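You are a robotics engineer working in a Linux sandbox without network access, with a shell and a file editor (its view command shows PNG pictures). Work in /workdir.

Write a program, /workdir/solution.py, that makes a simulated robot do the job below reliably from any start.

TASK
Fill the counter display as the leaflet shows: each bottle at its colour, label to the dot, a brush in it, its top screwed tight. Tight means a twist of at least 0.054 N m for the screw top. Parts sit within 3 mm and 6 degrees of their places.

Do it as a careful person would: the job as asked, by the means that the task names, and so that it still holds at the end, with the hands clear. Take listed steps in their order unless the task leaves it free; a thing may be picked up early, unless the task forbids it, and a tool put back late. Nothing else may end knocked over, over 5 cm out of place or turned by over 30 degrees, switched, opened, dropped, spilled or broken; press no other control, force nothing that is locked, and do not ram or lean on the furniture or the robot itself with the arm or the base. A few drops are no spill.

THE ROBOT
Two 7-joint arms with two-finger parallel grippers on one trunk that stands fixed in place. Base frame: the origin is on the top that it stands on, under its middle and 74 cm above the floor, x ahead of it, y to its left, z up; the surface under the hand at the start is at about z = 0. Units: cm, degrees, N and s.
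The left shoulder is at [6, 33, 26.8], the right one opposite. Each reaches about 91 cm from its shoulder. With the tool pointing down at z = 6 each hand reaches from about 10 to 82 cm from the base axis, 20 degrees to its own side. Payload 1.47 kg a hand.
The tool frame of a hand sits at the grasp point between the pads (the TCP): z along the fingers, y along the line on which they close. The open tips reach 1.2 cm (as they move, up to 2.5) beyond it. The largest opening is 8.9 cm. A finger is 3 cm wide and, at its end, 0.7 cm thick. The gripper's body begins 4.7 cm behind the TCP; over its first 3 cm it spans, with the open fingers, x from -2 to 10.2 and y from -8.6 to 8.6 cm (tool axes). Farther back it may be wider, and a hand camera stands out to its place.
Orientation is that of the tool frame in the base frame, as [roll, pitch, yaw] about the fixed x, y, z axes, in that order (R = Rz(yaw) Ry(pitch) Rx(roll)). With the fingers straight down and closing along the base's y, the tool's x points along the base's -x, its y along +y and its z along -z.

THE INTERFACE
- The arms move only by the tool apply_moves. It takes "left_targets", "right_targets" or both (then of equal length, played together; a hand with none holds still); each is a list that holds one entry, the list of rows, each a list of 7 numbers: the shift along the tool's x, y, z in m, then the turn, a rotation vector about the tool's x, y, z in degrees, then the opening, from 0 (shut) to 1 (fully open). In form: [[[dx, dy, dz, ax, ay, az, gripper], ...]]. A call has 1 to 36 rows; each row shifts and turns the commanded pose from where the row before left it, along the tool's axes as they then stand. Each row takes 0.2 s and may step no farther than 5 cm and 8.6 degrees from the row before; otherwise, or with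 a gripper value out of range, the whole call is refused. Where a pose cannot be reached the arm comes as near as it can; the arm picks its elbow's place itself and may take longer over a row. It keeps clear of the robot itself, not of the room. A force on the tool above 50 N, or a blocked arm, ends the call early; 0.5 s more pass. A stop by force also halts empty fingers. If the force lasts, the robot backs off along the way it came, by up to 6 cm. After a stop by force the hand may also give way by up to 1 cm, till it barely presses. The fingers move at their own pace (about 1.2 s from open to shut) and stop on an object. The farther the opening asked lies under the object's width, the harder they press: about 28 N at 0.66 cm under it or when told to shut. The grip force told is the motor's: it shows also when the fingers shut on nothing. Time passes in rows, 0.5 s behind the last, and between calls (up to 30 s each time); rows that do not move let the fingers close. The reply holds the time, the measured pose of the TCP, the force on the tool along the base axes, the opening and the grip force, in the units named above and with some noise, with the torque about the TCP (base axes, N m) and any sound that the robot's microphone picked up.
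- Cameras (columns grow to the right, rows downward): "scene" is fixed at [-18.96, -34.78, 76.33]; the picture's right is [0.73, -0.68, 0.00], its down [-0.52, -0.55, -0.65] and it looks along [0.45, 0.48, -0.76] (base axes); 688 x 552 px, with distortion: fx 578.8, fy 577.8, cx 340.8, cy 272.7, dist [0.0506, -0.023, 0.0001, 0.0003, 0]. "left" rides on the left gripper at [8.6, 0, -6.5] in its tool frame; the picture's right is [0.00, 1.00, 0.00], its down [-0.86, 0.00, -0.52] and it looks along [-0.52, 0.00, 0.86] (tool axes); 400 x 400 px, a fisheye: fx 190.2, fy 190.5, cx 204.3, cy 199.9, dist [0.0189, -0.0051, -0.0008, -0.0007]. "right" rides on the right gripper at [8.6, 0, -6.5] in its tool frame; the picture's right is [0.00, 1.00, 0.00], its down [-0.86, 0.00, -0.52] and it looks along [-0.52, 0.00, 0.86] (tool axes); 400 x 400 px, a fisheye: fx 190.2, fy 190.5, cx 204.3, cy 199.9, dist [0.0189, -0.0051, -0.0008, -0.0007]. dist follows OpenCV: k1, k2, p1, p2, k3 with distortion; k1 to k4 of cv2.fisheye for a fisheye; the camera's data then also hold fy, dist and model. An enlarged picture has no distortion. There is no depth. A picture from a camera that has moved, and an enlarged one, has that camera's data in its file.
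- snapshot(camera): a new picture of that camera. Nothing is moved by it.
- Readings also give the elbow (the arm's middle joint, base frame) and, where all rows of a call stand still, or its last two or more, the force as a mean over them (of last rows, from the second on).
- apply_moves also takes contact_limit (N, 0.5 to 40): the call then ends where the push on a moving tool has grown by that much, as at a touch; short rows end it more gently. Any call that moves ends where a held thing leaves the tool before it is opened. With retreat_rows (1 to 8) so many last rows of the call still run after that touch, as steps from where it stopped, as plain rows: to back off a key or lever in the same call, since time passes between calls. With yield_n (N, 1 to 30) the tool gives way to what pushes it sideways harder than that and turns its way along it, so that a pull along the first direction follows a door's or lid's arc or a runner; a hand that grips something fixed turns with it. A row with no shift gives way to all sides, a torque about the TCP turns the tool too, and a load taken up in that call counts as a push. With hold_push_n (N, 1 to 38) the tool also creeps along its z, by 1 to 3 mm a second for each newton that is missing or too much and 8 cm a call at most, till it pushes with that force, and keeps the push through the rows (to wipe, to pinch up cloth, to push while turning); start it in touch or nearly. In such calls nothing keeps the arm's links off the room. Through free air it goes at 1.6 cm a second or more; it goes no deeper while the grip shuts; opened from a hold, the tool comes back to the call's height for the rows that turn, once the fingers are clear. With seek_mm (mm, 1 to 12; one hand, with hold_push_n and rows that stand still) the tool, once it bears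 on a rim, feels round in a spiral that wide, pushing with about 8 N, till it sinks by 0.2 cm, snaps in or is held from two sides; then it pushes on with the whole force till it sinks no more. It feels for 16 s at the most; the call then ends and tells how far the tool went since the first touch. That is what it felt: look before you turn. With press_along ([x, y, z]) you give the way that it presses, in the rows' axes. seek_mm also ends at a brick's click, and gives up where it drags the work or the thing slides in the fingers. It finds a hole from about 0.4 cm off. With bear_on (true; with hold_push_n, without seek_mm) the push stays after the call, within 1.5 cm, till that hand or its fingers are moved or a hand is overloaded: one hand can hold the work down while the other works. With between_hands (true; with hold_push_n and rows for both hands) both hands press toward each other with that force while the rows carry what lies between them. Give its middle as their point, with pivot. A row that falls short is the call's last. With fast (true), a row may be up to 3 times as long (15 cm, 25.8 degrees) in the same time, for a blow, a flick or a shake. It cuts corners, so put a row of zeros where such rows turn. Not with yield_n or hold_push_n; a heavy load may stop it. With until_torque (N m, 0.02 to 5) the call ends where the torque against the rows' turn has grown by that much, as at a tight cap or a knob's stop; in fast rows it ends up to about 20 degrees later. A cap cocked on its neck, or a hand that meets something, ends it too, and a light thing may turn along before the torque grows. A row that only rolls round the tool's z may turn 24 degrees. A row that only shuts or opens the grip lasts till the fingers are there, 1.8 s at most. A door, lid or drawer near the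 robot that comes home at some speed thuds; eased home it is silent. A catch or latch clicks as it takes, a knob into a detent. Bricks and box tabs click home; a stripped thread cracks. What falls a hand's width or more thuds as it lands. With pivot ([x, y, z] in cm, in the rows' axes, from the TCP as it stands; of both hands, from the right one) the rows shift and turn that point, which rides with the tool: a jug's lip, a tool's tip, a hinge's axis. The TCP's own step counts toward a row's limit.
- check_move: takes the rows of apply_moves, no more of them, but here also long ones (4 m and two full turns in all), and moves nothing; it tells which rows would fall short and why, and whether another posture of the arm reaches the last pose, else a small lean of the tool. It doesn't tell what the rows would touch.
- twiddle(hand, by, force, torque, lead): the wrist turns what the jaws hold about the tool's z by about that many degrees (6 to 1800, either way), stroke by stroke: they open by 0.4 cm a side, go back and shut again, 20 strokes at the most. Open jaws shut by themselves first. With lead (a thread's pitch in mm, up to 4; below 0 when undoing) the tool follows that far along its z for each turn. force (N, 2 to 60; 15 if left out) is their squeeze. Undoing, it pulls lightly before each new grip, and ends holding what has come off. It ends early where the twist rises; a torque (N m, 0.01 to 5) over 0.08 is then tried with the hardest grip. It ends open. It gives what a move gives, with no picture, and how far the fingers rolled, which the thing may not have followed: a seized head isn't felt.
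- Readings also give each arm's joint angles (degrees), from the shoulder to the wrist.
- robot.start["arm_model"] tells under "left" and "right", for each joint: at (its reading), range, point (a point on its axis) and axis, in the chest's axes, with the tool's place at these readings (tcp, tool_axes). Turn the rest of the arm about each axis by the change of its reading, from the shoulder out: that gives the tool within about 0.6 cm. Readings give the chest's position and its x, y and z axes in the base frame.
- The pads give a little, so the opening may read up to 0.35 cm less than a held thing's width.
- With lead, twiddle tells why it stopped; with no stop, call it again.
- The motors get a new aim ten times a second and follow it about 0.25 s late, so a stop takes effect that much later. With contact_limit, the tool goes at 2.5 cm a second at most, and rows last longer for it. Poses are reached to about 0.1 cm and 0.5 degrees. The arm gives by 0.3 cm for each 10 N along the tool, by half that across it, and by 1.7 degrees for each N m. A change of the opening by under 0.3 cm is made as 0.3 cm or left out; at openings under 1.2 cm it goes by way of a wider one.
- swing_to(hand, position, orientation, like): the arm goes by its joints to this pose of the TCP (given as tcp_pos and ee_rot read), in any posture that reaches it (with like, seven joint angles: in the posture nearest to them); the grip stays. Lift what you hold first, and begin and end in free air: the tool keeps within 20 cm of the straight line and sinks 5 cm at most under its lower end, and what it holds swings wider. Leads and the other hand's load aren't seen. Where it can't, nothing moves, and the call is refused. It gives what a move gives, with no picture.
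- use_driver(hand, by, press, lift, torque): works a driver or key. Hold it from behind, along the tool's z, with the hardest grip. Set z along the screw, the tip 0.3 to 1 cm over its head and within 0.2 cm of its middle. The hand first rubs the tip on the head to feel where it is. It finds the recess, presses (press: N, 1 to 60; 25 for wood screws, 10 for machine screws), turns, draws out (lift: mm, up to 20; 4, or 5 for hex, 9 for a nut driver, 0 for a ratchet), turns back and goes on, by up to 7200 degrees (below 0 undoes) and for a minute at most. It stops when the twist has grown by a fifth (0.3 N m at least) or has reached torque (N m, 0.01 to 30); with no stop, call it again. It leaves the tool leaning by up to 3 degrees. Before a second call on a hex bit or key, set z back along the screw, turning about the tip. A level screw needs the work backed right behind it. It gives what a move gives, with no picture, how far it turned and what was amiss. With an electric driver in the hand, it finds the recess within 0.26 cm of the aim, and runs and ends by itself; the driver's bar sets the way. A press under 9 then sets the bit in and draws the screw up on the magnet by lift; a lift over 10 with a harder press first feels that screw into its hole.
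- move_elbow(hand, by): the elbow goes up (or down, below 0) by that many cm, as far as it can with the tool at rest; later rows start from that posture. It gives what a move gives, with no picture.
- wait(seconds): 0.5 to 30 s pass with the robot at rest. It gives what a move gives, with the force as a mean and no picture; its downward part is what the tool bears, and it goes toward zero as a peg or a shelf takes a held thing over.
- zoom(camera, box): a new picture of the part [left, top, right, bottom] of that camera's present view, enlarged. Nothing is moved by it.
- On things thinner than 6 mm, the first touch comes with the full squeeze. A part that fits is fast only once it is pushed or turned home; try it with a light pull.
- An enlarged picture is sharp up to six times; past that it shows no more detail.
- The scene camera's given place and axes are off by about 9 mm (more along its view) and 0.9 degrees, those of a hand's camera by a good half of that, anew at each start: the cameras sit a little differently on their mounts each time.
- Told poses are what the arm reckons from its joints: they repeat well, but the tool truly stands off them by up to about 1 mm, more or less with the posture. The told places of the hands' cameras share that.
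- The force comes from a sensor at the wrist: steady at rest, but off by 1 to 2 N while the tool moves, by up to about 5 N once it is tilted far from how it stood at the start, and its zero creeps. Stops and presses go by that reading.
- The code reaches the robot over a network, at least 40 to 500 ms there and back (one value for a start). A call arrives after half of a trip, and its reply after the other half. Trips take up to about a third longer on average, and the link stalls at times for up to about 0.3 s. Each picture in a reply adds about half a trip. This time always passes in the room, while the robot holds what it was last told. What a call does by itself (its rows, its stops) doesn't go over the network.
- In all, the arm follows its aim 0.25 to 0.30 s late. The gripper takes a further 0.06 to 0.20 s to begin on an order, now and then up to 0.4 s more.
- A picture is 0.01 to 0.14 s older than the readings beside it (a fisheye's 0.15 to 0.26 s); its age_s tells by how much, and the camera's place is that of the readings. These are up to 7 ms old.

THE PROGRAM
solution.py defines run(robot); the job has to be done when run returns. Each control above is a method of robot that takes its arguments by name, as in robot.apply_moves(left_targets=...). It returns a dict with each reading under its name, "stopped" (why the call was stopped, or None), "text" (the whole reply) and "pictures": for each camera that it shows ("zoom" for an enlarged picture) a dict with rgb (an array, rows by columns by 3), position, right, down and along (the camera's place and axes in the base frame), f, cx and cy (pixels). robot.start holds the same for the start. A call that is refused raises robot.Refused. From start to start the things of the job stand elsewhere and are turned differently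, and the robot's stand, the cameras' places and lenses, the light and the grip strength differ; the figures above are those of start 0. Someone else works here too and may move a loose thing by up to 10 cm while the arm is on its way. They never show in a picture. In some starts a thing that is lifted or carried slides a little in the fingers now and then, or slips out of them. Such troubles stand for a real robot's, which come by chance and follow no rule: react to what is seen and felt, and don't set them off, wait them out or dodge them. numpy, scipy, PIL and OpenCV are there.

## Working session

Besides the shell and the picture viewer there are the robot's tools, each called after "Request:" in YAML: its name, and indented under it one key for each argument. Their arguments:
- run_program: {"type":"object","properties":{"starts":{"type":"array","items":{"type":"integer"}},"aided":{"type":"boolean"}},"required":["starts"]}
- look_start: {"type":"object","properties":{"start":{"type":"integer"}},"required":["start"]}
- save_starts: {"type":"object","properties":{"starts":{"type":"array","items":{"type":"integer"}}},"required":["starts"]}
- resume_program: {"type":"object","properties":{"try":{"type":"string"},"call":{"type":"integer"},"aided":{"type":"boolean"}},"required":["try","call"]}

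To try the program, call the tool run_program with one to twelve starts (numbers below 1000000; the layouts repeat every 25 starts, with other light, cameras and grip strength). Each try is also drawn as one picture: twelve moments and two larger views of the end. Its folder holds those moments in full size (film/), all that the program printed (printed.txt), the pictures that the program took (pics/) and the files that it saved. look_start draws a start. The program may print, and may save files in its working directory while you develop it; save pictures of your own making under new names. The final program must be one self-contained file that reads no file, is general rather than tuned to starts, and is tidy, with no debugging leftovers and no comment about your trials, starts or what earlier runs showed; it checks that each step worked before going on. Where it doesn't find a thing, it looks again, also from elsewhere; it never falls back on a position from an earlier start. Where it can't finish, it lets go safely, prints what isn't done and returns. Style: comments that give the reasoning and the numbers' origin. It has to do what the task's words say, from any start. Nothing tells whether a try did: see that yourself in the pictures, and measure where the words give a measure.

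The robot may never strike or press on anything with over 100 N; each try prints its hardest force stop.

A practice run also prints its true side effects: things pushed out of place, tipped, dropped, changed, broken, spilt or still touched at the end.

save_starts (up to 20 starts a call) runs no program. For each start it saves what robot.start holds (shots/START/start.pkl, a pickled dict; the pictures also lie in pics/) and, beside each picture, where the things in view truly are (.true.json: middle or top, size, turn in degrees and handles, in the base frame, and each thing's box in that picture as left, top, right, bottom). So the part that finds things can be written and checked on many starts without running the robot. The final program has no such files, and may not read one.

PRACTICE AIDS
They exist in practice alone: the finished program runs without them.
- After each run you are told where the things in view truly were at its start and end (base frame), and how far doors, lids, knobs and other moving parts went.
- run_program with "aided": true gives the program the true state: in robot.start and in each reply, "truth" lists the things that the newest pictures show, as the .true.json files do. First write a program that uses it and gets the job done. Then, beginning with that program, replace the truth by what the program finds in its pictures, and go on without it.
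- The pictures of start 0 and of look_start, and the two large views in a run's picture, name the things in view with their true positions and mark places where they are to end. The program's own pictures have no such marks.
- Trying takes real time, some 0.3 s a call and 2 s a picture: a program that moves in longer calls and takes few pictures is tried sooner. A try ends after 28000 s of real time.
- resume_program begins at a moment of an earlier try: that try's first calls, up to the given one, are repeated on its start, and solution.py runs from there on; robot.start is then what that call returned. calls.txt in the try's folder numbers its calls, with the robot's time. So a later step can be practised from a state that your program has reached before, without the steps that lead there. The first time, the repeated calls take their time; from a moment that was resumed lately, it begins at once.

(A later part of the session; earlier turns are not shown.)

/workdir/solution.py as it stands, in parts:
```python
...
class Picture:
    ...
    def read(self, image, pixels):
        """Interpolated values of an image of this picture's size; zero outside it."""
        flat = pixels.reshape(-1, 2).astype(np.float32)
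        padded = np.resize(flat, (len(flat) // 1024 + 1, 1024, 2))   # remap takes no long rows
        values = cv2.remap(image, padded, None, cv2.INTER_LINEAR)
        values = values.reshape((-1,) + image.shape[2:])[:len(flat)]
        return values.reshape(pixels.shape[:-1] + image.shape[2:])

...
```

```bash
cd /workdir; sed -n 812,1292p solution.py
```

```text
# ======================================================================================
# The room, and ways through it
# ======================================================================================

# The robot's own fixed parts: the post with its plate, pole and head, and for each arm
# a flange, a column and the plugs behind it.
POLE = Pose((0, 0, 11), rot("y", -16.7))
FIXTURES = [(Pose((0, 0, 2)), (10, 10, 4), 5), (Pose((0, 0, 6)), (8, 8, 5), 4),
            (Pose((-2, 0, 9.3)), (18, 5.6, 3.6), 0), (POLE @ Pose((0, 0, 35)), (3.4, 3.4, 72), 1.7),
            (Pose((-20, 0, 81)), (16, 16, 12), 0)]
for _y in (-33, 33):
    FIXTURES += [(Pose((6, _y, 0.5)), (12.7, 12.7, 1.0), 6.35),
                 (Pose((6, _y, 8)), (9.4, 9.4, 16), 4.7), (Pose((-1, _y, 3)), (7, 5, 4), 1)]

# The balls (x, y, z, radius) round the post and the columns that the robot won't enter.
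GUARDED = vec((0, 0, 3.4, 4.6), (0, 0, 8.2, 2.7),
              *[(*POLE.at((0, 0, z)), 1.4) for z in range(0, 60, 3)],
              *[(6 + x, y, z, radius) for y in (-33, 33) for x, z, radius
                in ((1.6, 6.4, 6.5), (-2.5, 6.4, 6.6), (1.6, 14.2, 5.3), (-0.8, 13.3, 6.2))])

# The air to leave round each part. The links get most: the robot picks its elbow's place.
FINGER_AIR, BODY_AIR, LINK_AIR, WALL_AIR = 0.1, 0.5, 2.0, 1.5
# The guards are known to about SURE_AIR; where nothing else goes, the robot is asked for less.
ROBOT_AIR, SURE_AIR = -0.4, 0.6
TRAVEL_AIR = 1.5    # added on the way from one place to another
SWING_AIR = 1.5     # a swing strays from the planned way, as the robot picks its own posture
HIGHEST_THING = 12.0
# Away from its work a hand stays over the height of a bottle, as one may have been moved.
TRAVEL_FLOOR = 5.2
# The leaflet's stand and two wooden risers stand along the far side of the table.
FURNITURE_FROM, FURNITURE_HEIGHT, RISER_HEIGHT = 40.0, 28.0, 12.0
FAR_SIDE, NEAR_SIDE = 66.0, -38.0   # a wall stands behind them; the robot's back is unseen


class Furniture:
    """All the space on the far side that no picture has seen through.

    A line of sight is free as far as the table, a known thing or the top of a riser.
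    """

    def __init__(self):
        self.corner = vec(FURNITURE_FROM - 12, -110, 0.5)
        self.cells = self.corner + grid(*map(np.arange, (62, 221, FURNITURE_HEIGHT + 12)))
        self.unseen = ((self.cells[..., 0] >= FURNITURE_FROM)
                       & (self.cells[..., 2] < FURNITURE_HEIGHT))
        self.carve([], [])

    def carve(self, pictures, things):
        for picture in pictures:
            camera = picture.camera
            depth = cv2.erode(picture.bare, np.ones((2, 2))) * 1000
            for pose, size, _ in (box for thing in things for box in thing.boxes()):
                if pose.p[0] > FURNITURE_FROM - 15:
                    behind = np.float32(norm(pose.p - camera.p) + max(size) / 2 + 1)
                    depth = np.maximum(depth, behind * picture.cover(pose, vec(*size) + 1.4))
            cells = self.cells[self.unseen]
            free_to = picture.sample(cv2.erode(depth, np.ones((2, 2))), cells)
            before_wood = picture.sample(picture.wood, cells) > 0.9
            over_riser = before_wood & (cells[:, 2] > RISER_HEIGHT + 1)
            self.unseen[self.unseen] = (free_to < norm(cells - camera.p)) & ~over_riser
        # Small clouds in the air are only where the hands stood in the way of each view.
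        parts, _ = ndimage.label(ndimage.binary_opening(self.unseen, np.ones((2, 2, 1))))
        filled = (parts > 0) & (np.bincount(parts.ravel())[parts] > 1000)
        self.field = ndimage.distance_transform_edt(~filled) - 0.8

    def distance(self, points):
        cells = np.moveaxis(points - self.corner, -1, 0)
        return ndimage.map_coordinates(self.field, cells, order=1, mode="nearest")


class Room:
    """What is known to be in the hands' way."""

    def __init__(self, hands):
        self.hands, self.things = hands, []
        # Nothing is assumed about the room beyond the part of the top that was seen.
        self.sides = [-52.0, 52.0]
        self.furniture = Furniture()

    def all(self, kind):
        return [thing for thing in self.things if thing.kind == kind]

    def shift(self, thing, pose):
        """Note a thing's new pose; what sits in it goes along."""
        for rider in self.things:
            if rider.base is thing:
                rider.pose = pose @ thing.pose.inverse() @ rider.pose
        thing.pose = pose

    def ground(self, point):
        """The place under a point: on the table, or on the top of a block."""
        for block in self.things:
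            pose, size, _ = block.boxes()[0]
            if block.kind in BLOCKS and within(pose.local(point), 0, vec(*size[:2]) / 2):
                return vec(point[0], point[1], size[2])
        return point * (1, 1, 0)

    def other(self, hand):
        return next(other for other in self.hands if other is not hand)

    def parking(self, hand, work):
        """A posture out of the other hand's way: the arm stands up over its base.

        The shoulder is broad, so it turns its narrow side to work that is close by.
        """
        to_work = hand.arm.mirror @ (work - hand.arm.shoulder)
        posture = vec(0, -25, 0, 55, 0, 35, 0)
        parked = np.abs(hand.posture - posture)[1:].max() < 20
        posture[0] = hand.posture[0] if parked else np.clip(hand.posture[0], -90, 90)
        if norm(to_work[:2]) < 28:
            narrow = np.clip(heading(to_work), -170, 170)
            if not parked or abs(narrow - posture[0]) > 12:
                posture[0] = narrow
        return hand.posture if parked and posture[0] == hand.posture[0] else posture

    def distance(self, points, solids, floor):
        """From points to a floor, the walls, the furniture and the given solids."""
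        x, y, z = np.moveaxis(points, -1, 0)
        d = np.min([y - self.sides[0], self.sides[1] - y, x - NEAR_SIDE, FAR_SIDE - x], axis=0)
        d = np.min([d - WALL_AIR, z - floor, self.furniture.distance(points)], axis=0)
        if not self.things:     # before the table is mapped, things may stand anywhere
            d = np.minimum(d, z - HIGHEST_THING)
        low = z < HIGHEST_THING + 10
        if solids is not None and low.any():
            d[low] = np.minimum(d[low], solids.distance(points[low]))
        return d


class Obstacles:
    """The room as one arm meets it, with the other arm in a given posture."""

    fixtures = Solids(FIXTURES)

    def __init__(self, room, hand, other_posture, skip=()):
        self.room, self.hand, self.arm = room, hand, hand.arm
        self.floor, self.robot_air = 0.0, ROBOT_AIR
        boxes = [box for thing in room.things if thing not in skip and thing is not hand.load
                 for box in thing.boxes()]
        self.solids = Solids(boxes) if boxes else None
        other = room.other(hand)
        tcp, R, links = other.arm.forward(other_posture[None])
        balls = hand_balls(FULL_OPENING)[FINGER_BALLS // 2 - 5:]
        if other.load is not None and other.load not in skip:
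            balls = with_load(balls, other.load.kind, other.hold)
        self.other = np.vstack([np.c_[links[0], BALLS[:, 3] + GUARD],
                                np.c_[Pose(tcp[0], R[0]).at(balls[:, :3]), balls[:, 3] + 2.0]])
        self.guarded = np.vstack([GUARDED, self.other])

    def widened(self, robot_air, floor=0.0):
        wider = copy.copy(self)
        wider.floor, wider.robot_air = floor, robot_air
        return wider

    def for_swings(self, more_air=0.0):
        return self.widened(SWING_AIR + more_air, TRAVEL_FLOOR)

    @staticmethod
    def between(points, radii, others, other_radii):
        square = (np.sum(points ** 2, axis=-1)[..., None] - 2 * points @ others.swapaxes(-1, -2)
                  + np.sum(others ** 2, axis=-1)[..., None, :])
        return (np.sqrt(np.abs(square)) - radii[:, None] - other_radii).min(axis=(-1, -2))

    def airs_of(self, points, radii, guards, air):
        """For each set of balls, the spare air in the room and toward the robot's guards."""
        room = np.minimum(self.room.distance(points, self.solids, self.floor) - air,
                          self.fixtures.distance(points) - np.minimum(air, BODY_AIR))
        return ((room - radii).min(axis=-1),
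                self.between(points, radii + guards, self.guarded[:, :3], self.guarded[:, 3]))

    def hand_airs(self, tcp, R, balls):
        points = tcp[:, None] + balls[:, :3] @ R.swapaxes(1, 2)
        air = np.full(len(balls), BODY_AIR)
        air[:FINGER_BALLS] = FINGER_AIR
        return (*self.airs_of(points, balls[:, 3], balls[:, 4], air), points)

    def arm_airs(self, q, balls):
        tcp, R, links = self.arm.forward(q)
        *airs, points = self.hand_airs(tcp, R, balls)
        moving, thick = BALL_LINK >= 3, BALLS[:, 3] + GUARD
        room, robot = np.minimum(
            airs, self.airs_of(links[:, moving], BALLS[moving, 3], GUARD, LINK_AIR))
        robot = np.minimum(robot, self.between(links[:, ~moving], thick[~moving],
                                               self.other[:, :3], self.other[:, 3]))
        ends = [(points, balls[:, 3] + balls[:, 4], 4),
                (links[:, BALL_LINK == 6], thick[BALL_LINK == 6], 3),
                (links[:, BALL_LINK == 5], thick[BALL_LINK == 5], 1)]
        for middles, radii, last_link in ends:
            inner = BALL_LINK <= last_link
            robot = np.minimum(robot, self.between(middles, radii, links[:, inner], thick[inner]))
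        return room, robot

    def arm_spare(self, q, balls):
        """The spare air in each posture; below zero, something is too close."""
        room, robot = self.arm_airs(q, balls)
        return np.minimum(room, 2 * (robot - self.robot_air))

    def sees(self, posture, camera, target):
        """Whether the line of sight passes everything, this arm included."""
        line = np.linspace(target + UP * 0.5, camera, 40)[:-8]
        width = np.full(len(line), 0.4)
        links = self.arm.forward(posture[None])[2][0]
        blocks = [self.fixtures.distance(line).min() - 0.4,
                  self.between(line, width, self.other[:, :3], self.other[:, 3] - GUARD),
                  self.between(line, width, links, BALLS[:, 3])]
        if self.solids is not None:
            blocks.append(self.solids.distance(line).min() - 0.4)
        return min(blocks) > 0

    def dots_in_sight(self, display, tool, balls):
        """How many of the display's dots the hand's camera would see well from a pose."""
        camera = Pose(tool.at(CAMERA_PLACE), tool.R @ CAMERA_AXES)
        dots = display.at(DOTS)
        ways = unit(dots - camera.p)
        dots = dots[(ways @ camera.R[:, 2] > 0.62) & (ways[:, 2] < -0.5)]
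        if not len(dots):
            return 0
        ends = dots[:, None] + circle(DOT_RADIUS + 0.15, 0.1, 6)
        lines = np.linspace(ends, camera.p, 40, axis=2)[:, :, 1:-7].reshape(len(dots), -1, 3)
        past_hand = self.between(lines, np.full(lines.shape[1], 0.1), tool.at(balls[:, :3]),
                                 balls[:, 3])
        return int(np.sum((past_hand > 0) & (self.solids.distance(lines).min(axis=1) > 0)))

    def way_out(self, posture, balls, more_air=0.0):
        """The nearest posture, in a straight line from this one, that has room for a swing."""
        wider = self.for_swings(more_air)
        if wider.arm_spare(posture[None], balls)[0] >= 0:
            return posture
        start = self.arm.pose(posture)
        least = min(0.0, self.arm_spare(posture[None], balls)[0] - 0.05)
        ways = vec(UP, *[unit(level(yaw) + UP * rise)
                         for rise in (1, 0) for yaw in range(0, 360, 30)])
        q = np.tile(posture, (len(ways), 1))
        for distance in range(2, 21, 2):
            reached = self.arm.follow(q, Pose(start.p + distance * ways, start.R))
            fine = (self.arm.slack(reached) > 1) & (np.abs(reached - q).max(axis=1) < 20)
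            q, ways = reached[fine], ways[fine]
            fine = self.arm_spare(q, balls) >= least if len(q) else []
            q, ways = q[fine], ways[fine]
            if not len(q):
                return None
            spare = wider.arm_spare(q, balls)
            if spare.max() >= 0:
                return q[spare.argmax()]
        return None

    def postures(self, poses, balls, count=1):
        """The best postures that lead straight through the poses, as (cost, first, last)."""
        path = along_path(poses, 0.8, 20.0)     # a corner may pass between the fingers' balls
        room, robot, _ = self.hand_airs(np.array([pose.p for pose in path]),
                                        np.array([pose.R for pose in path]), balls)
        if room.min() < 0 or robot.min() < ROBOT_AIR:
            return []
        first = self.arm.inverse(poses[0])
        first = first[self.arm.slack(first) > 3]
        # An upright elbow (third and fifth joint near zero) keeps the arm over the things
        # and clear of the post; a straight wrist or arm makes the joints race, and a wrist
        # that is bent backward has a long way back.
        cost = (np.abs(first[:, [2, 4]]).sum(axis=1) / 120 + np.abs(first[:, 0]) / 400
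                + np.maximum(np.abs(first[:, 2]) - 55, 0) / 40
                + np.abs(first - self.hand.posture).max(axis=1) / 500
                + np.clip(25 - first[:, 5], 0, 25) / 10
                + np.maximum(50 - first[:, 3], 0) / 10)
        for failed in self.hand.failed_postures:
            distance, turned = self.arm.pose(failed).gap(poses[0])
            cost += (5 * np.maximum(1 - np.abs(first - failed).max(axis=1) / 40, 0)
                     + 2 * (distance < HOVER + 1 and turned < 10))
        alive, q = np.arange(len(first)), first
        least = np.tile(vec(1.5, SWING_AIR + 0.5), (len(first), 1))
        path = along_path(poses, 3.0, 20.0)
        for pose in path:
            if not len(alive):
                return []
            reached = self.arm.follow(q, pose)
            fine = (self.arm.slack(reached) > 2) & (np.abs(reached - q).max(axis=1) < 30)
            alive, q = alive[fine], reached[fine]
            if len(alive):
                least[alive] = np.minimum(least[alive], np.transpose(self.arm_airs(q, balls)))
                cost[alive] += np.maximum(10 - self.arm.slack(q), 0) / (10 * len(path))
                fine = np.all(least[alive] >= (0, ROBOT_AIR), axis=1)
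                alive, q = alive[fine], q[fine]
        cost = (cost[alive] + (vec(1.5, SWING_AIR + 0.5) - least[alive]) @ (0.8, 1.0)
                + 3 * np.maximum(SURE_AIR - least[alive, 1], 0))
        best = ((cost[i], first[alive[i]], q[i]) for i in np.argsort(cost)[:count + 1])
        return list(itertools.islice((ends for ends in best if all(
            self.way_out(end, balls) is not None for end in ends[1:len(poses) + 1])), count))

    def free_roll(self, posture, way):
        """How many degrees the tool can turn about a top, one way (1) or the other (-1)."""
        start, q = self.arm.pose(posture), [posture]
        for angle in range(15, 346, 15):
            pose = Pose(start.p, rot("z", -way * angle) @ start.R)
            reached = self.arm.follow(q[-1][None], pose)[0]
            if self.arm.slack(reached) < 1.5 or np.abs(reached - q[-1]).max() > 25:
                break
            q.append(reached)
        balls = hand_balls(TOP_WIDTH + LET_GO["top"])
        spare = self.widened(SURE_AIR).arm_spare(np.array(q), balls)
        return 15 * (np.argmin(np.append(spare >= min(0, spare[0] - 0.05), False)) - 1)

    def route(self, goal, balls, keep_up, seed):
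        """Postures that lead from the present one to the goal by straight joint moves.

        keep_up is a direction in the tool frame that has to stay about upright.
        """
        start = self.hand.posture
        ends = np.array([start, goal])
        end_places, end_axes, _ = self.arm.forward(ends)
        end_spares = self.arm_spare(ends, balls) - 0.1
        # The wrist can't change over to its other side (the sixth joint's sign) without a lean.
        lean = 0.9 if start[5] * goal[5] > 0 and seed < 2 else 0.35
        if keep_up is not None:
            lean = min(lean, (end_axes @ keep_up)[:, 2].min() - 0.05)

        def is_free(a, b):
            q = np.linspace(a, b, int(np.abs(b - a)[:6].max() / 2 + abs(b - a)[6] / 6) + 3)
            tcp, R, _ = self.arm.forward(q)
            if keep_up is not None and (R @ keep_up)[:, 2].min() < lean:
                return False
            # Near either end the way can't be roomier than that end itself.
            gain = 0.1 + 0.1 * np.maximum(-end_spares, 0)
            need = (end_spares + gain * norm(tcp[:, None] - end_places)).min(axis=1)
            need = np.minimum(need, TRAVEL_AIR if seed < 2 else 0.3)
            return all((self.arm_spare(q[part], balls) >= need[part]).all()
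                       for part in (np.s_[::5], np.s_[:]))

        def raised(q, by):
            pose = self.arm.pose(q).shifted(by)
            if keep_up is not None and lean > 0.5:
                now = pose.R @ keep_up
                pose.R = turn(np.degrees(np.cross(now, UP))) @ pose.R
            return self.arm.follow(q[None], pose, 8)[0]

        if is_free(start, goal):
            return [goal]
        # Two trees grow from the ends: first just upward, then by turns from a twig and toward
        # a place between the ends, ever more at random.
        random = np.random.default_rng(seed)
        trees = [[[start]], [[goal]]]
        for attempt in range(1200):
            smaller = min(trees, key=len)
            if attempt < 8:
                via = raised(ends[attempt % 2], UP * (5, 10, 16, 24)[attempt // 2])
            elif attempt % 2 and attempt > 60:
                twig = smaller[random.integers(len(smaller))][-1]
                via = raised(twig + random.normal(0, 15, 7), random.normal(2 * UP, 3))
            else:
                spread = min(attempt / 2, 50)
                via = start + random.uniform(-0.1, 1.1) * (goal - start)
                via = raised(via + random.normal(0, spread, 7), UP * random.uniform(0, 15))
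            if self.arm.slack(via) < 3 or self.arm_spare(via[None], balls)[0] < 0:
                continue
            links = [next((branch for branch in sorted(tree, key=lambda b: (
                len(b) * 15 + norm(b[-1] - via)))[:3] if is_free(branch[-1], via)), None)
                for tree in trees]
            if all(links):
                way = links[0] + [via] + links[1][::-1]
                for i in range(len(way) - 2, 0, -1):
                    if is_free(way[i - 1], way[i + 1]):
                        del way[i]
                return way[1:]
            for tree, branch in zip(trees, links):
                if branch:
                    tree.append(branch + [via])
        return None


def ranked(options, solve, usual=0.5):
    """Solutions in the order of their whole cost, solving no more options than needed.

    options are (cost, option); solve(option) gives None or (further cost, solution). An
    option that is still unsolved is taken to have the usual further cost.
    """
    solved = []
    for index, (cost, option) in enumerate(sorted(options, key=lambda pair: pair[0])[:1500]):
        while solved and solved[0][0] < cost + usual:
            yield heapq.heappop(solved)[2]
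        answer = solve(option)
        if answer is not None:
            heapq.heappush(solved, (cost + answer[0], index, answer[1]))
    yield from (solution for _, _, solution in sorted(solved))


class Mover:
    """Takes a hand to a posture, after the other arm has got out of the way."""

    def __init__(self, room):
        self.room, self.working = room, None

    def obstacles(self, hand, work=None, skip=()):
        """With the other arm as it stands, or as it will be parked for work at this place."""
        other = self.room.other(hand)
        posture = other.posture if work is None else self.room.parking(other, work)
        return Obstacles(self.room, hand, posture, skip)

    @staticmethod
    def balls(hand):
        balls = hand_balls(hand.asked if hand.load is None else hand.opening)
        return balls if hand.load is None else with_load(balls, hand.load.kind, hand.hold)

    def travel(self, hand, goal, pose=None):
        """Swing to a posture; out of a cramped place and into one, go in a straight line."""
        obstacles, balls = self.obstacles(hand), self.balls(hand)
        pose = pose or hand.arm.pose(goal)
        is_open_bottle = hand.load is not None and hand.load.kind == "bottle"
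        for attempt in range(4):
            more_air = (0.0, 1.5, 0.0, 3.0)[attempt]
            out, entry = (obstacles.way_out(q, balls, more_air) for q in (hand.posture, goal))
            if out is not None and np.any(out != hand.posture):
                by = hand.arm.pose(out).p - hand.arm.pose(hand.posture).p
                hand.move(hand.aim.shifted(by), rest=0)
            way = obstacles.for_swings(more_air).route(
                goal if entry is None else entry, balls,
                hand.hold.R[:, 2] if is_open_bottle else None, attempt)
            try:
                for posture in self.short_swings(hand, way or []):
                    self.swing(hand, posture, pose if np.all(posture == goal) else None)
            except Refusal:
                continue
            if way is not None:
                if np.any(way[-1] != goal):
                    hand.move(pose, rest=0)
                return
        hand.failed_postures.append(goal)
        raise Trouble(f"there is no free way for the {hand.side} arm")

    def swing(self, hand, posture, pose, halvings=2):
        """What the robot refuses in one swing, it often does in two."""
        try:
            hand.swing(posture, pose)
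        except Refusal:
            if not halvings or np.abs(posture - hand.posture).max() < 10:
                raise
            self.swing(hand, (hand.posture + posture) / 2, None, halvings - 1)
            self.swing(hand, posture, pose, halvings - 1)
        if np.abs(posture - hand.posture).max() > 35:
            raise Refusal("the robot chose another posture, from which the way isn't checked")

    @staticmethod
    def short_swings(hand, way):
        """The way in swings so short that the robot takes them instead of finding its own."""
        for a, b in zip([hand.posture] + way, way):
            for count in itertools.count(1):
                q = np.linspace(a, b, 4 * count + 1)
                tcp = hand.arm.forward(q)[0]
                bulge = tcp[2::4] - (tcp[:-1:4] + tcp[4::4]) / 2
                if norm(bulge).max() < 8 and bulge[:, 2].min() > -2:
                    break
            yield from (*q[4:-1:4], b)

    def park(self, hand, work):
        posture = self.room.parking(hand, work)
        if np.abs(posture - hand.posture).max() < 1:
            return None
        q = np.linspace(np.append(hand.posture[0], posture[1:]), posture, 12)
        if self.obstacles(hand).for_swings().arm_spare(q, self.balls(hand)).min() >= 0:
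            with contextlib.suppress(Trouble):
                return self.travel(hand, posture)
        self.stand_back(self.room.other(hand))
        return self.travel(hand, posture)

    def stand_back(self, hand):
        """Take a hand to its own side, so that the other shoulder has room to turn."""
        obstacles = self.obstacles(hand)
        for yaw in (0, 45, -45, 90, -90, 180):
            pose = Pose((32, 0.6 * hand.arm.shoulder[1], 26), rot("z", yaw) @ hand.aim.R)
            for _, posture, _ in obstacles.postures([pose], self.balls(hand)):
                return self.travel(hand, posture, pose)
        return None

    def go(self, hand, posture, pose, work):
        self.park(self.room.other(hand), work)
        self.working = hand
        self.travel(hand, posture, pose)

    def cost_of(self, hand):
        """Changing hands takes time."""
        return 0.0 if hand is self.working else 0.8


# ======================================================================================
```

```bash
cd /workdir; cp solution.py dev/final_058.py; grep -nE "dbg|DBG|truth|dump\(|_S\b|open\(|pickle|import os|import sys" solution.py; python3 -c "import ast;ast.parse(open('solution.py').read())"
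```

```text
(no output)
```

Request:
run_program:
  starts: [400,401,402,403,404,405,406,407,408,409,410,411]

```text
start 400: the program ran to its end; ended at 1666 s after 1005 calls; force stops 0; side effects: none; picture: runs/058_start400/film.png
truly, at the start (base frame, cm): counter display middle [27.3, 20.8, 1.1], turned -135.0 degrees; square bottle middle [25.1, 67.1, 2.5], turned -108.0 degrees; bottle brush insert middle [19.5, -2.2, 3.4], turned -57.0 degrees; square bottle middle [0.5, -14.2, 2.5], turned -24.0 degrees; bottle brush insert middle [21.4, -5.2, 3.4], turned -57.0 degrees; square bottle middle [38.0, 52.0, 2.5], turned -110.0 degrees; bottle brush insert middle [23.3, -8.1, 3.4], turned -57.0 degrees; square bottle middle [11.9, 56.5, 2.5], turned -119.0 degrees; bottle brush insert middle [22.9, -0.1, 3.4], turned -57.0 degrees; square bottle middle [43.8, 57.1, 2.5], turned 94.0 degrees; bottle brush insert middle [24.7, -3.0, 3.4], turned -57.0 degrees; square bottle middle [17.6, -14.8, 2.5], turned -111.0 degrees; bottle brush insert middle [26.6, -6.0, 3.4], turned -57.0 degrees; header card middle [37.8, -7.3, 6.1], turned -87.0 degrees; screw top middle [13.1, 43.3, 1.7], turned -76.0 degrees; screw top middle [21.2, 50.8, 1.0], turned 136.0 degrees
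truly, at the end (base frame, cm): counter display middle [27.3, 20.8, 1.1], turned -136.0 degrees; square bottle middle [36.2, 29.5, 3.7], turned -135.0 degrees; bottle brush insert middle [29.1, 22.6, 4.5], turned 14.0 degrees; square bottle middle [32.6, 26.0, 3.7], turned -135.0 degrees; square bottle middle [29.1, 22.6, 3.7], turned -135.0 degrees; square bottle middle [25.5, 19.1, 3.7], turned -135.0 degrees; bottle brush insert middle [36.2, 29.5, 4.5], turned 42.0 degrees; square bottle middle [21.9, 15.6, 3.7], turned -135.0 degrees; bottle brush insert middle [32.6, 26.0, 4.5], turned 13.0 degrees; square bottle middle [18.3, 12.1, 3.7], turned -135.0 degrees; header card middle [30.2, 17.8, 6.3], turned -136.0 degrees; screw top middle [25.5, 19.1, 6.7], turned -146.0 degrees; screw top middle [18.3, 12.1, 6.7], turned -98.0 degrees; screw top middle [36.2, 29.5, 6.7], turned 109.0 degrees; screw top middle [29.1, 22.6, 6.7], turned -136.0 degrees; screw top middle [32.6, 26.0, 6.7], turned -84.0 degrees
The display is filled.

start 401: the program ran to its end; ended at 1860 s after 1050 calls; force stops 0; side effects: none; picture: runs/058_start401/film.png
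truly, at the start (base frame, cm): counter display middle [21.3, -11.2, 1.1], turned -87.0 degrees; square bottle middle [19.6, 35.4, 2.5], turned 161.0 degrees; bottle brush insert middle [22.4, -32.7, 3.4], turned -112.0 degrees; square bottle middle [6.2, -50.0, 2.5], turned -22.0 degrees; bottle brush insert middle [21.0, -35.9, 3.4], turned -112.0 degrees; square bottle middle [42.2, 22.1, 2.5], turned -44.0 degrees; bottle brush insert middle [19.7, -39.1, 3.4], turned -112.0 degrees; square bottle middle [32.2, 10.1, 2.5], turned -79.0 degrees; bottle brush insert middle [26.1, -34.2, 3.4], turned -112.0 degrees; square bottle middle [24.3, 26.1, 2.5], turned 70.0 degrees; bottle brush insert middle [24.7, -37.4, 3.4], turned -112.0 degrees; square bottle middle [13.8, -47.9, 2.5], turned -60.0 degrees; bottle brush insert middle [23.4, -40.7, 3.4], turned -112.0 degrees; header card middle [34.8, -30.8, 6.1], turned -87.0 degrees; screw top middle [6.4, 6.4, 1.0], turned 139.0 degrees; screw top middle [12.1, 17.4, 1.0], turned 133.0 degrees
truly, at the end (base frame, cm): counter display middle [21.3, -11.2, 1.1], turned -87.0 degrees; square bottle middle [20.7, 1.3, 3.7], turned -87.0 degrees; square bottle middle [20.9, -3.7, 3.7], turned -87.0 degrees; square bottle middle [21.2, -8.7, 3.7], turned -87.0 degrees; square bottle middle [21.4, -13.7, 3.7], turned -87.0 degrees; bottle brush insert middle [20.9, -3.7, 4.5], turned -55.0 degrees; square bottle middle [21.6, -18.7, 3.7], turned -87.0 degrees; bottle brush insert middle [21.4, -13.6, 4.5], turned -56.0 degrees; square bottle middle [21.8, -23.7, 3.7], turned -87.0 degrees; bottle brush insert middle [21.8, -23.7, 4.5], turned -54.0 degrees; header card middle [25.4, -11.1, 6.3], turned -87.0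 degrees; screw top middle [21.2, -8.7, 6.7], turned -166.0 degrees; screw top middle [21.6, -18.7, 6.7], turned -55.0 degrees; screw top middle [20.9, -3.7, 6.7], turned 58.0 degrees; screw top middle [21.8, -23.7, 6.7], turned -156.0 degrees; screw top middle [21.4, -13.7, 6.7], turned -55.0 degrees
The display is filled.

start 402: the program ran to its end; ended at 2060 s after 1123 calls; force stops 0; side effects: none; picture: runs/058_start402/film.png
truly, at the start (base frame, cm): counter display middle [24.6, -21.0, 1.1], turned -89.0 degrees; square bottle middle [15.9, 20.7, 2.5], turned 162.0 degrees; bottle brush insert middle [14.4, -43.1, 3.4], turned -76.0 degrees; square bottle middle [7.1, -52.6, 2.5], turned -124.0 degrees; bottle brush insert middle [15.2, -46.5, 3.4], turned -76.0 degrees; square bottle middle [26.2, 15.1, 2.5], turned -7.0 degrees; bottle brush insert middle [16.0, -49.9, 3.4], turned -76.0 degrees; square bottle middle [11.6, 2.9, 2.5], turned -1.0 degrees; bottle brush insert middle [18.2, -42.1, 3.4], turned -76.0 degrees; square bottle middle [38.6, 12.0, 2.5], turned -97.0 degrees; bottle brush insert middle [19.1, -45.5, 3.4], turned -76.0 degrees; square bottle middle [27.5, -63.3, 2.5], turned -164.0 degrees; bottle brush insert middle [19.9, -48.9, 3.4], turned -76.0 degrees; header card middle [37.1, -44.3, 6.1], turned -86.0 degrees; screw top middle [5.5, -10.0, 1.0], turned -164.0 degrees; screw top middle [19.5, 6.4, 1.0], turned 143.0 degrees
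truly, at the end (base frame, cm): counter display middle [24.6, -21.0, 1.1], turned -89.0 degrees; square bottle middle [24.4, -8.6, 3.7], turned -89.0 degrees; square bottle middle [24.5, -13.6, 3.7], turned -89.0 degrees; square bottle middle [24.5, -18.5, 3.7], turned -88.0 degrees; square bottle middle [24.6, -23.5, 3.7], turned -89.0 degrees; square bottle middle [24.7, -28.5, 3.7], turned -88.0 degrees; square bottle middle [24.7, -33.6, 3.7], turned -89.0 degrees; header card middle [28.8, -21.0, 6.3], turned -89.0 degrees; screw top middle [24.5, -18.5, 6.7], turned 93.0 degrees; screw top middle [24.6, -23.5, 6.7], turned -82.0 degrees; screw top middle [24.5, -13.6, 6.7], turned 173.0 degrees; screw top middle [24.7, -28.5, 6.7], turned -82.0 degrees; screw top middle [24.4, -8.6, 6.7], turned 51.0 degrees; screw top middle [24.7, -33.6, 6.7], turned -84.0 degrees
The display is filled.

start 403: the program ran to its end; ended at 1675 s after 1022 calls; force stops 0; side effects: none; picture: runs/058_start403/film.png
truly, at the start (base frame, cm): counter display middle [23.5, -21.4, 1.1], turned 91.0 degrees; bottle brush insert middle [20.5, -41.5, 3.4], turned -90.0 degrees; square bottle middle [10.8, -45.5, 2.5], turned 82.0 degrees; bottle brush insert middle [20.5, -45.0, 3.4], turned -90.0 degrees; square bottle middle [38.3, -1.0, 2.5], turned 34.0 degrees; bottle brush insert middle [20.5, -48.5, 3.4], turned -90.0 degrees; bottle brush insert middle [24.5, -41.5, 3.4], turned -90.0 degrees; square bottle middle [27.5, 20.1, 2.5], turned 130.0 degrees; bottle brush insert middle [24.5, -45.0, 3.4], turned -90.0 degrees; square bottle middle [19.5, -62.5, 2.5], turned 165.0 degrees; bottle brush insert middle [24.5, -48.5, 3.4], turned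 -90.0 degrees; header card middle [36.0, -43.9, 6.1], turned -83.0 degrees; screw top middle [30.9, 4.1, 1.0], turned -94.0 degrees; screw top middle [22.4, -0.7, 1.0], turned 148.0 degrees; screw top middle [18.6, 6.3, 1.7], turned -62.0 degrees; screw top middle [39.0, -16.4, 1.0], turned -161.0 degrees
truly, at the end (base frame, cm): counter display middle [23.5, -21.4, 1.1], turned 91.0 degrees; square bottle middle [23.6, -33.9, 3.7], turned 92.0 degrees; square bottle middle [23.6, -28.9, 3.7], turned 91.0 degrees; square bottle middle [23.5, -23.9, 3.7], turned 91.0 degrees; square bottle middle [23.4, -18.9, 3.7], turned 92.0 degrees; square bottle middle [23.4, -13.9, 3.7], turned 91.0 degrees; square bottle middle [23.3, -8.9, 3.7], turned 91.0 degrees; bottle brush insert middle [23.4, -13.9, 4.5], turned 1.0 degrees; header card middle [19.3, -21.5, 6.3], turned 90.0 degrees; screw top middle [23.4, -18.9, 6.7], turned 64.0 degrees; screw top middle [23.5, -23.9, 6.7], turned -141.0 degrees; screw top middle [23.6, -33.9, 6.7], turned 77.0 degrees; screw top middle [23.4, -13.9, 6.7], turned -148.0 degrees; screw top middle [23.6, -28.9, 6.7], turned 22.0 degrees; screw top middle [23.3, -8.9, 6.7], turned 64.0 degrees
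The display is filled.

start 404: the program ran to its end; ended at 1747 s after 954 calls; force stops 0; side effects: none; picture: runs/058_start404/film.png
truly, at the start (base frame, cm): counter display middle [18.8, -1.0, 1.1], turned -101.0 degrees; square bottle middle [22.9, 37.4, 2.5], turned -25.0 degrees; bottle brush insert middle [18.5, -23.7, 3.4], turned -80.0 degrees; square bottle middle [12.1, -42.5, 2.5], turned -11.0 degrees; bottle brush insert middle [19.1, -27.1, 3.4], turned -80.0 degrees; square bottle middle [39.6, 20.1, 2.5], turned 2.0 degrees; bottle brush insert middle [19.7, -30.6, 3.4], turned -80.0 degrees; square bottle middle [18.5, 32.2, 2.5], turned -84.0 degrees; bottle brush insert middle [22.4, -23.0, 3.4], turned -80.0 degrees; square bottle middle [30.5, 41.6, 2.5], turned -14.0 degrees; bottle brush insert middle [23.0, -26.4, 3.4], turned -80.0 degrees; square bottle middle [31.4, -38.4, 2.5], turned -168.0 degrees; bottle brush insert middle [23.6, -29.9, 3.4], turned -80.0 degrees; header card middle [38.7, -17.8, 6.1], turned -102.0 degrees; screw top middle [21.2, 20.9, 1.7], turned -104.0 degrees; screw top middle [14.8, 23.1, 1.7], turned -96.0 degrees
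truly, at the end (base frame, cm): counter display middle [18.8, -1.0, 1.1], turned -101.0 degrees; square bottle middle [21.2, 11.3, 3.7], turned -100.0 degrees; bottle brush insert middle [20.2, 6.4, 4.5], turned -6.0 degrees; square bottle middle [20.3, 6.4, 3.7], turned -100.0 degrees; bottle brush insert middle [18.4, -3.5, 4.5], turned -8.0 degrees; square bottle middle [19.3, 1.5, 3.7], turned -100.0 degrees; bottle brush insert middle [16.5, -13.3, 4.5], turned -10.0 degrees; square bottle middle [18.4, -3.5, 3.7], turned -100.0 degrees; bottle brush insert middle [21.2, 11.2, 4.5], turned -14.0 degrees; square bottle middle [17.4, -8.4, 3.7], turned -100.0 degrees; bottle brush insert middle [19.3, 1.5, 4.5], turned -10.0 degrees; square bottle middle [16.5, -13.3, 3.7], turned -100.0 degrees; bottle brush insert middle [17.5, -8.4, 4.5], turned -9.0 degrees; header card middle [23.0, -1.8, 6.3], turned -101.0 degrees; screw top middle [20.3, 6.4, 6.7], turned -47.0 degrees; screw top middle [19.3, 1.5, 6.7], turned -160.0 degrees
The display is filled.

start 405: the program ran to its end; ended at 1898 s after 1147 calls; force stops 0; side effects: none; picture: runs/058_start405/film.png
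truly, at the start (base frame, cm): counter display middle [16.5, 16.2, 1.1], turned 19.0 degrees; square bottle middle [4.3, 49.5, 2.5], turned 76.0 degrees; bottle brush insert middle [16.4, -7.6, 3.4], turned -96.0 degrees; bottle brush insert middle [16.0, -11.1, 3.4], turned -96.0 degrees; square bottle middle [21.1, 48.4, 2.5], turned 55.0 degrees; bottle brush insert middle [15.7, -14.6, 3.4], turned -96.0 degrees; square bottle middle [4.4, 42.6, 2.5], turned -80.0 degrees; bottle brush insert middle [20.4, -8.0, 3.4], turned -96.0 degrees; square bottle middle [27.0, 56.4, 2.5], turned -173.0 degrees; bottle brush insert middle [20.0, -11.5, 3.4], turned -96.0 degrees; square bottle middle [16.2, -28.7, 2.5], turned -150.0 degrees; bottle brush insert middle [19.6, -15.0, 3.4], turned -96.0 degrees; header card middle [30.5, -11.5, 6.1], turned -71.0 degrees; screw top middle [18.1, 39.5, 1.7], turned -109.0 degrees; screw top middle [-1.9, 40.6, 1.0], turned 9.0 degrees; screw top middle [24.9, 32.4, 1.0], turned 74.0 degrees
truly, at the end (base frame, cm): counter display middle [16.6, 15.8, 1.1], turned 20.0 degrees; square bottle middle [4.9, 11.4, 3.7], turned 21.0 degrees; bottle brush insert middle [4.9, 11.4, 4.5], turned -97.0 degrees; square bottle middle [9.6, 13.1, 3.7], turned 21.0 degrees; square bottle middle [14.3, 14.9, 3.7], turned 21.0 degrees; square bottle middle [19.0, 16.6, 3.7], turned 21.0 degrees; square bottle middle [23.6, 18.3, 3.7], turned 21.0 degrees; square bottle middle [28.3, 20.1, 3.7], turned 21.0 degrees; header card middle [15.2, 19.7, 6.3], turned 20.0 degrees; screw top middle [14.3, 14.9, 6.7], turned 155.0 degrees; screw top middle [19.0, 16.6, 6.7], turned 37.0 degrees; screw top middle [4.9, 11.4, 6.7], turned 161.0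 degrees; screw top middle [28.3, 20.1, 6.7], turned 88.0 degrees; screw top middle [9.6, 13.1, 6.7], turned -43.0 degrees; screw top middle [23.6, 18.3, 6.7], turned -77.0 degrees
The display is filled.

start 406: the program ran to its end; ended at 1648 s after 944 calls; force stops 0; side effects: none; picture: runs/058_start406/film.png
truly, at the start (base frame, cm): counter display middle [15.8, -8.5, 1.1], turned -90.0 degrees; square bottle middle [36.6, 23.6, 2.5], turned 53.0 degrees; bottle brush insert middle [20.8, -28.9, 3.4], turned -95.0 degrees; square bottle middle [14.2, -44.9, 2.5], turned 100.0 degrees; bottle brush insert middle [20.5, -32.4, 3.4], turned -95.0 degrees; square bottle middle [29.6, 16.1, 2.5], turned -104.0 degrees; bottle brush insert middle [20.2, -35.9, 3.4], turned -95.0 degrees; square bottle middle [13.2, 25.0, 2.5], turned -138.0 degrees; bottle brush insert middle [24.8, -29.3, 3.4], turned -95.0 degrees; square bottle middle [29.0, 29.4, 2.5], turned 63.0 degrees; bottle brush insert middle [24.5, -32.8, 3.4], turned -95.0 degrees; square bottle middle [31.6, -42.4, 2.5], turned -114.0 degrees; bottle brush insert middle [24.2, -36.3, 3.4], turned -95.0 degrees; header card middle [35.0, -26.1, 6.1], turned -84.0 degrees; screw top middle [9.4, 13.0, 1.0], turned -80.0 degrees; screw top middle [6.1, 6.3, 1.7], turned -122.0 degrees
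truly, at the end (base frame, cm): counter display middle [15.8, -8.5, 1.1], turned -90.0 degrees; square bottle middle [15.9, 4.0, 3.7], turned -90.0 degrees; square bottle middle [15.9, -1.0, 3.7], turned -90.0 degrees; square bottle middle [15.8, -6.0, 3.7], turned -90.0 degrees; square bottle middle [15.8, -11.0, 3.7], turned -90.0 degrees; square bottle middle [15.7, -16.0, 3.7], turned -89.0 degrees; square bottle middle [15.7, -21.0, 3.7], turned -90.0 degrees; header card middle [20.0, -8.5, 6.3], turned -91.0 degrees; screw top middle [15.8, -6.0, 6.7], turned -19.0 degrees; screw top middle [15.9, 4.0, 6.7], turned -57.0 degrees; screw top middle [15.9, -1.0, 6.7], turned -138.0 degrees; screw top middle [15.7, -16.0, 6.7], turned -92.0 degrees; screw top middle [15.8, -11.0, 6.7], turned -29.0 degrees; screw top middle [15.7, -21.0, 6.7], turned -120.0 degrees
The display is filled.

start 407: the program ran to its end; ended at 1991 s after 1092 calls; force stops 0; side effects: none; picture: runs/058_start407/film.png
truly, at the start (base frame, cm): counter display middle [19.1, 8.2, 1.1], turned -88.0 degrees; square bottle middle [15.1, 57.8, 2.5], turned -122.0 degrees; bottle brush insert middle [19.7, -15.1, 3.4], turned -95.0 degrees; square bottle middle [5.2, -24.0, 2.5], turned 110.0 degrees; bottle brush insert middle [19.4, -18.6, 3.4], turned -95.0 degrees; square bottle middle [44.4, 36.7, 2.5], turned 7.0 degrees; bottle brush insert middle [19.1, -22.1, 3.4], turned -95.0 degrees; square bottle middle [19.6, 47.6, 2.5], turned -100.0 degrees; bottle brush insert middle [23.7, -15.4, 3.4], turned -95.0 degrees; square bottle middle [26.6, 55.6, 2.5], turned -54.0 degrees; bottle brush insert middle [23.4, -18.9, 3.4], turned -95.0 degrees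; square bottle middle [26.9, -33.1, 2.5], turned -34.0 degrees; bottle brush insert middle [23.1, -22.4, 3.4], turned -95.0 degrees; header card middle [32.2, -12.1, 6.1], turned -87.0 degrees; screw top middle [28.3, 24.6, 1.7], turned -72.0 degrees; screw top middle [17.1, 31.0, 1.0], turned 82.0 degrees
truly, at the end (base frame, cm): counter display middle [19.1, 8.2, 1.1], turned -88.0 degrees; square bottle middle [18.8, 20.7, 3.7], turned -88.0 degrees; square bottle middle [18.9, 15.7, 3.7], turned -88.0 degrees; square bottle middle [19.0, 10.7, 3.7], turned -88.0 degrees; square bottle middle [19.1, 5.7, 3.7], turned -88.0 degrees; square bottle middle [19.3, 0.7, 3.7], turned -88.0 degrees; square bottle middle [19.4, -4.3, 3.7], turned -88.0 degrees; header card middle [23.1, 8.3, 6.3], turned -88.0 degrees; screw top middle [18.8, 20.7, 6.7], turned 24.0 degrees; screw top middle [18.9, 15.7, 6.7], turned 41.0 degrees; screw top middle [19.1, 5.7, 6.7], turned -143.0 degrees; screw top middle [19.3, 0.7, 6.7], turned -97.0 degrees; screw top middle [19.0, 10.7, 6.7], turned -101.0 degrees; screw top middle [19.4, -4.3, 6.7], turned -72.0 degrees
The display is filled.

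start 408: the program ran to its end; ended at 1261 s after 722 calls; force stops 0; side effects: bt cap is still touched; picture: runs/058_start408/film.png
truly, at the start (base frame, cm): counter display middle [25.1, 10.1, 1.1], turned -150.0 degrees; square bottle middle [16.0, 46.9, 2.5], turned 136.0 degrees; bottle brush insert middle [18.2, -16.7, 3.4], turned -58.0 degrees; square bottle middle [19.2, -38.6, 2.5], turned 120.0 degrees; bottle brush insert middle [20.1, -19.7, 3.4], turned -58.0 degrees; square bottle middle [39.6, 43.2, 2.5], turned -95.0 degrees; bottle brush insert middle [21.9, -22.6, 3.4], turned -58.0 degrees; square bottle middle [25.7, 44.9, 2.5], turned 58.0 degrees; bottle brush insert middle [21.6, -14.6, 3.4], turned -58.0 degrees; square bottle middle [34.7, 54.7, 2.5], turned 66.0 degrees; bottle brush insert middle [23.5, -17.6, 3.4], turned -58.0 degrees; square bottle middle [28.8, -29.7, 2.5], turned 146.0 degrees; bottle brush insert middle [25.3, -20.5, 3.4], turned -58.0 degrees; header card middle [37.0, -13.8, 6.1], turned -95.0 degrees; screw top middle [16.8, 37.4, 1.0], turned -14.0 degrees; screw top middle [4.1, 19.4, 1.0], turned 73.0 degrees
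truly, at the end (base frame, cm): counter display middle [25.1, 10.1, 1.1], turned -150.0 degrees; square bottle middle [35.9, 16.4, 3.7], turned -149.0 degrees; square bottle middle [31.6, 13.8, 3.7], turned -149.0 degrees; bottle brush insert middle [23.0, 8.8, 4.5], turned -59.0 degrees; square bottle middle [27.3, 11.3, 3.7], turned -149.0 degrees; bottle brush insert middle [14.3, 3.7, 4.5], turned -29.0 degrees; square bottle middle [23.0, 8.8, 3.7], turned -150.0 degrees; square bottle middle [18.7, 6.3, 3.7], turned -150.0 degrees; square bottle middle [14.3, 3.7, 3.7], turned -149.0 degrees; bottle brush insert middle [18.7, 6.3, 4.5], turned 1.0 degrees; header card middle [37.0, -13.8, 6.1], turned -95.0 degrees; screw top middle [16.8, 37.4, 1.0], turned -14.0 degrees; screw top middle [35.9, 16.4, 6.7], turned -76.0 degrees; screw top middle [27.3, 11.3, 6.7], turned -28.0 degrees; screw top middle [11.6, -10.2, 107.2], turned -98.0 degrees; screw top middle [31.6, 13.8, 6.7], turned -57.0 degrees
Not done: 3 x top, 1 x card, as a top can't be found or brought to its place.

start 409: the program ran to its end; ended at 1978 s after 1059 calls; force stops 0; side effects: none; picture: runs/058_start409/film.png
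truly, at the start (base frame, cm): counter display middle [26.6, 13.7, 1.1], turned -175.0 degrees; square bottle middle [9.0, 47.4, 2.5], turned -142.0 degrees; bottle brush insert middle [17.9, -3.4, 3.4], turned -98.0 degrees; square bottle middle [8.8, -16.9, 2.5], turned 126.0 degrees; bottle brush insert middle [17.4, -6.9, 3.4], turned -98.0 degrees; square bottle middle [26.7, 54.5, 2.5], turned 155.0 degrees; bottle brush insert middle [16.9, -10.4, 3.4], turned -98.0 degrees; square bottle middle [16.1, 43.0, 2.5], turned -147.0 degrees; bottle brush insert middle [21.9, -4.0, 3.4], turned -98.0 degrees; square bottle middle [37.5, 58.7, 2.5], turned -118.0 degrees; bottle brush insert middle [21.4, -7.5, 3.4], turned -98.0 degrees; square bottle middle [28.9, -23.4, 2.5], turned -4.0 degrees; bottle brush insert middle [20.9, -10.9, 3.4], turned -98.0 degrees; header card middle [37.7, -7.7, 6.1], turned -109.0 degrees; screw top middle [2.5, 21.8, 1.0], turned -158.0 degrees; screw top middle [34.9, 40.0, 1.0], turned -151.0 degrees
truly, at the end (base frame, cm): counter display middle [26.6, 13.6, 1.1], turned -175.0 degrees; square bottle middle [39.1, 14.6, 3.7], turned -175.0 degrees; square bottle middle [34.1, 14.2, 3.7], turned -175.0 degrees; square bottle middle [29.1, 13.8, 3.7], turned -175.0 degrees; square bottle middle [24.1, 13.4, 3.7], turned -175.0 degrees; square bottle middle [19.1, 13.1, 3.7], turned -175.0 degrees; square bottle middle [14.1, 12.6, 3.7], turned -174.0 degrees; header card middle [26.9, 9.4, 6.3], turned -176.0 degrees; screw top middle [39.1, 14.6, 6.7], turned 145.0 degrees; screw top middle [24.1, 13.4, 6.7], turned -63.0 degrees; screw top middle [29.1, 13.8, 6.7], turned -42.0 degrees; screw top middle [14.1,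 12.6, 6.7], turned -171.0 degrees; screw top middle [34.1, 14.2, 6.7], turned -90.0 degrees; screw top middle [19.1, 13.1, 6.7], turned -82.0 degrees
The display is filled.

start 410: the program ran to its end; ended at 1874 s after 1081 calls; force stops 0; side effects: none; picture: runs/058_start410/film.png
truly, at the start (base frame, cm): counter display middle [18.9, 8.9, 1.1], turned -89.0 degrees; square bottle middle [11.8, 47.5, 2.5], turned 19.0 degrees; bottle brush insert middle [18.2, -16.1, 3.4], turned -69.0 degrees; square bottle middle [7.6, -21.1, 2.5], turned -91.0 degrees; bottle brush insert middle [19.5, -19.4, 3.4], turned -69.0 degrees; square bottle middle [36.8, 40.1, 2.5], turned -50.0 degrees; bottle brush insert middle [20.7, -22.7, 3.4], turned -69.0 degrees; square bottle middle [20.2, 39.8, 2.5], turned -147.0 degrees; bottle brush insert middle [21.9, -14.7, 3.4], turned -69.0 degrees; square bottle middle [42.7, 42.1, 2.5], turned 26.0 degrees; bottle brush insert middle [23.2, -17.9, 3.4], turned -69.0 degrees; square bottle middle [19.5, -34.9, 2.5], turned 119.0 degrees; bottle brush insert middle [24.5, -21.2, 3.4], turned -69.0 degrees; header card middle [37.7, -8.8, 6.1], turned -94.0 degrees; screw top middle [4.9, 21.4, 1.0], turned -41.0 degrees; screw top middle [19.1, 32.7, 1.0], turned -149.0 degrees
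truly, at the end (base frame, cm): counter display middle [18.1, 9.7, 1.1], turned -87.0 degrees; square bottle middle [17.5, 22.2, 3.7], turned -87.0 degrees; square bottle middle [17.7, 17.1, 3.7], turned -87.0 degrees; square bottle middle [17.9, 12.2, 3.7], turned -86.0 degrees; bottle brush insert middle [18.7, -2.8, 4.5], turned -24.0 degrees; square bottle middle [18.2, 7.2, 3.7], turned -86.0 degrees; square bottle middle [18.4, 2.2, 3.7], turned -87.0 degrees; square bottle middle [18.7, -2.8, 3.7], turned -86.0 degrees; header card middle [22.3, 9.8, 6.3], turned -87.0 degrees; screw top middle [17.9, 12.2, 6.7], turned -165.0 degrees; screw top middle [17.7, 17.1, 6.7], turned -171.0 degrees; screw top middle [18.2, 7.2, 6.7], turned -110.0 degrees; screw top middle [17.5, 22.2, 6.7], turned 37.0 degrees; screw top middle [18.4, 2.2, 6.7], turned -91.0 degrees; screw top middle [18.7, -2.8, 6.7], turned -40.0 degrees
The display is filled.

start 411: the program ran to its end; ended at 2009 s after 1064 calls; force stops 0; side effects: none; picture: runs/058_start411/film.png
truly, at the start (base frame, cm): counter display middle [20.1, 8.9, 1.1], turned -88.0 degrees; bottle brush insert middle [15.2, -13.7, 3.4], turned -81.0 degrees; square bottle middle [9.5, -22.3, 2.5], turned 25.0 degrees; bottle brush insert middle [15.8, -17.2, 3.4], turned -81.0 degrees; square bottle middle [38.9, 33.6, 2.5], turned -96.0 degrees; bottle brush insert middle [16.3, -20.6, 3.4], turned -81.0 degrees; square bottle middle [19.7, 41.3, 2.5], turned 177.0 degrees; bottle brush insert middle [19.1, -13.1, 3.4], turned -81.0 degrees; square bottle middle [33.8, 38.9, 2.5], turned 101.0 degrees; bottle brush insert middle [19.7, -16.5, 3.4], turned -81.0 degrees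; square bottle middle [36.7, -37.1, 2.5], turned 7.0 degrees; bottle brush insert middle [20.3, -20.0, 3.4], turned -81.0 degrees; header card middle [36.1, -5.7, 6.1], turned -61.0 degrees; screw top middle [4.1, 19.7, 1.0], turned 106.0 degrees; screw top middle [15.0, 35.0, 1.0], turned 102.0 degrees; screw top middle [29.3, 28.9, 1.7], turned -84.0 degrees
truly, at the end (base frame, cm): counter display middle [20.3, 8.2, 1.1], turned -89.0 degrees; square bottle middle [20.2, 20.7, 3.7], turned -89.0 degrees; square bottle middle [20.2, 15.7, 3.7], turned -89.0 degrees; square bottle middle [20.3, 10.7, 3.7], turned -88.0 degrees; square bottle middle [20.4, 5.7, 3.7], turned -88.0 degrees; square bottle middle [20.4, 0.7, 3.7], turned -88.0 degrees; square bottle middle [20.5, -4.3, 3.7], turned -88.0 degrees; header card middle [24.5, 8.3, 6.3], turned -89.0 degrees; screw top middle [20.2, 20.7, 6.7], turned -118.0 degrees; screw top middle [20.5, -4.3, 6.7], turned -69.0 degrees; screw top middle [20.2, 15.7, 6.7], turned -44.0 degrees; screw top middle [20.4, 5.7, 6.7], turned -83.0 degrees; screw top middle [20.4, 0.7, 6.7], turned -69.0 degrees; screw top middle [20.3, 10.7, 6.7], turned 113.0 degrees
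The display is filled.
```

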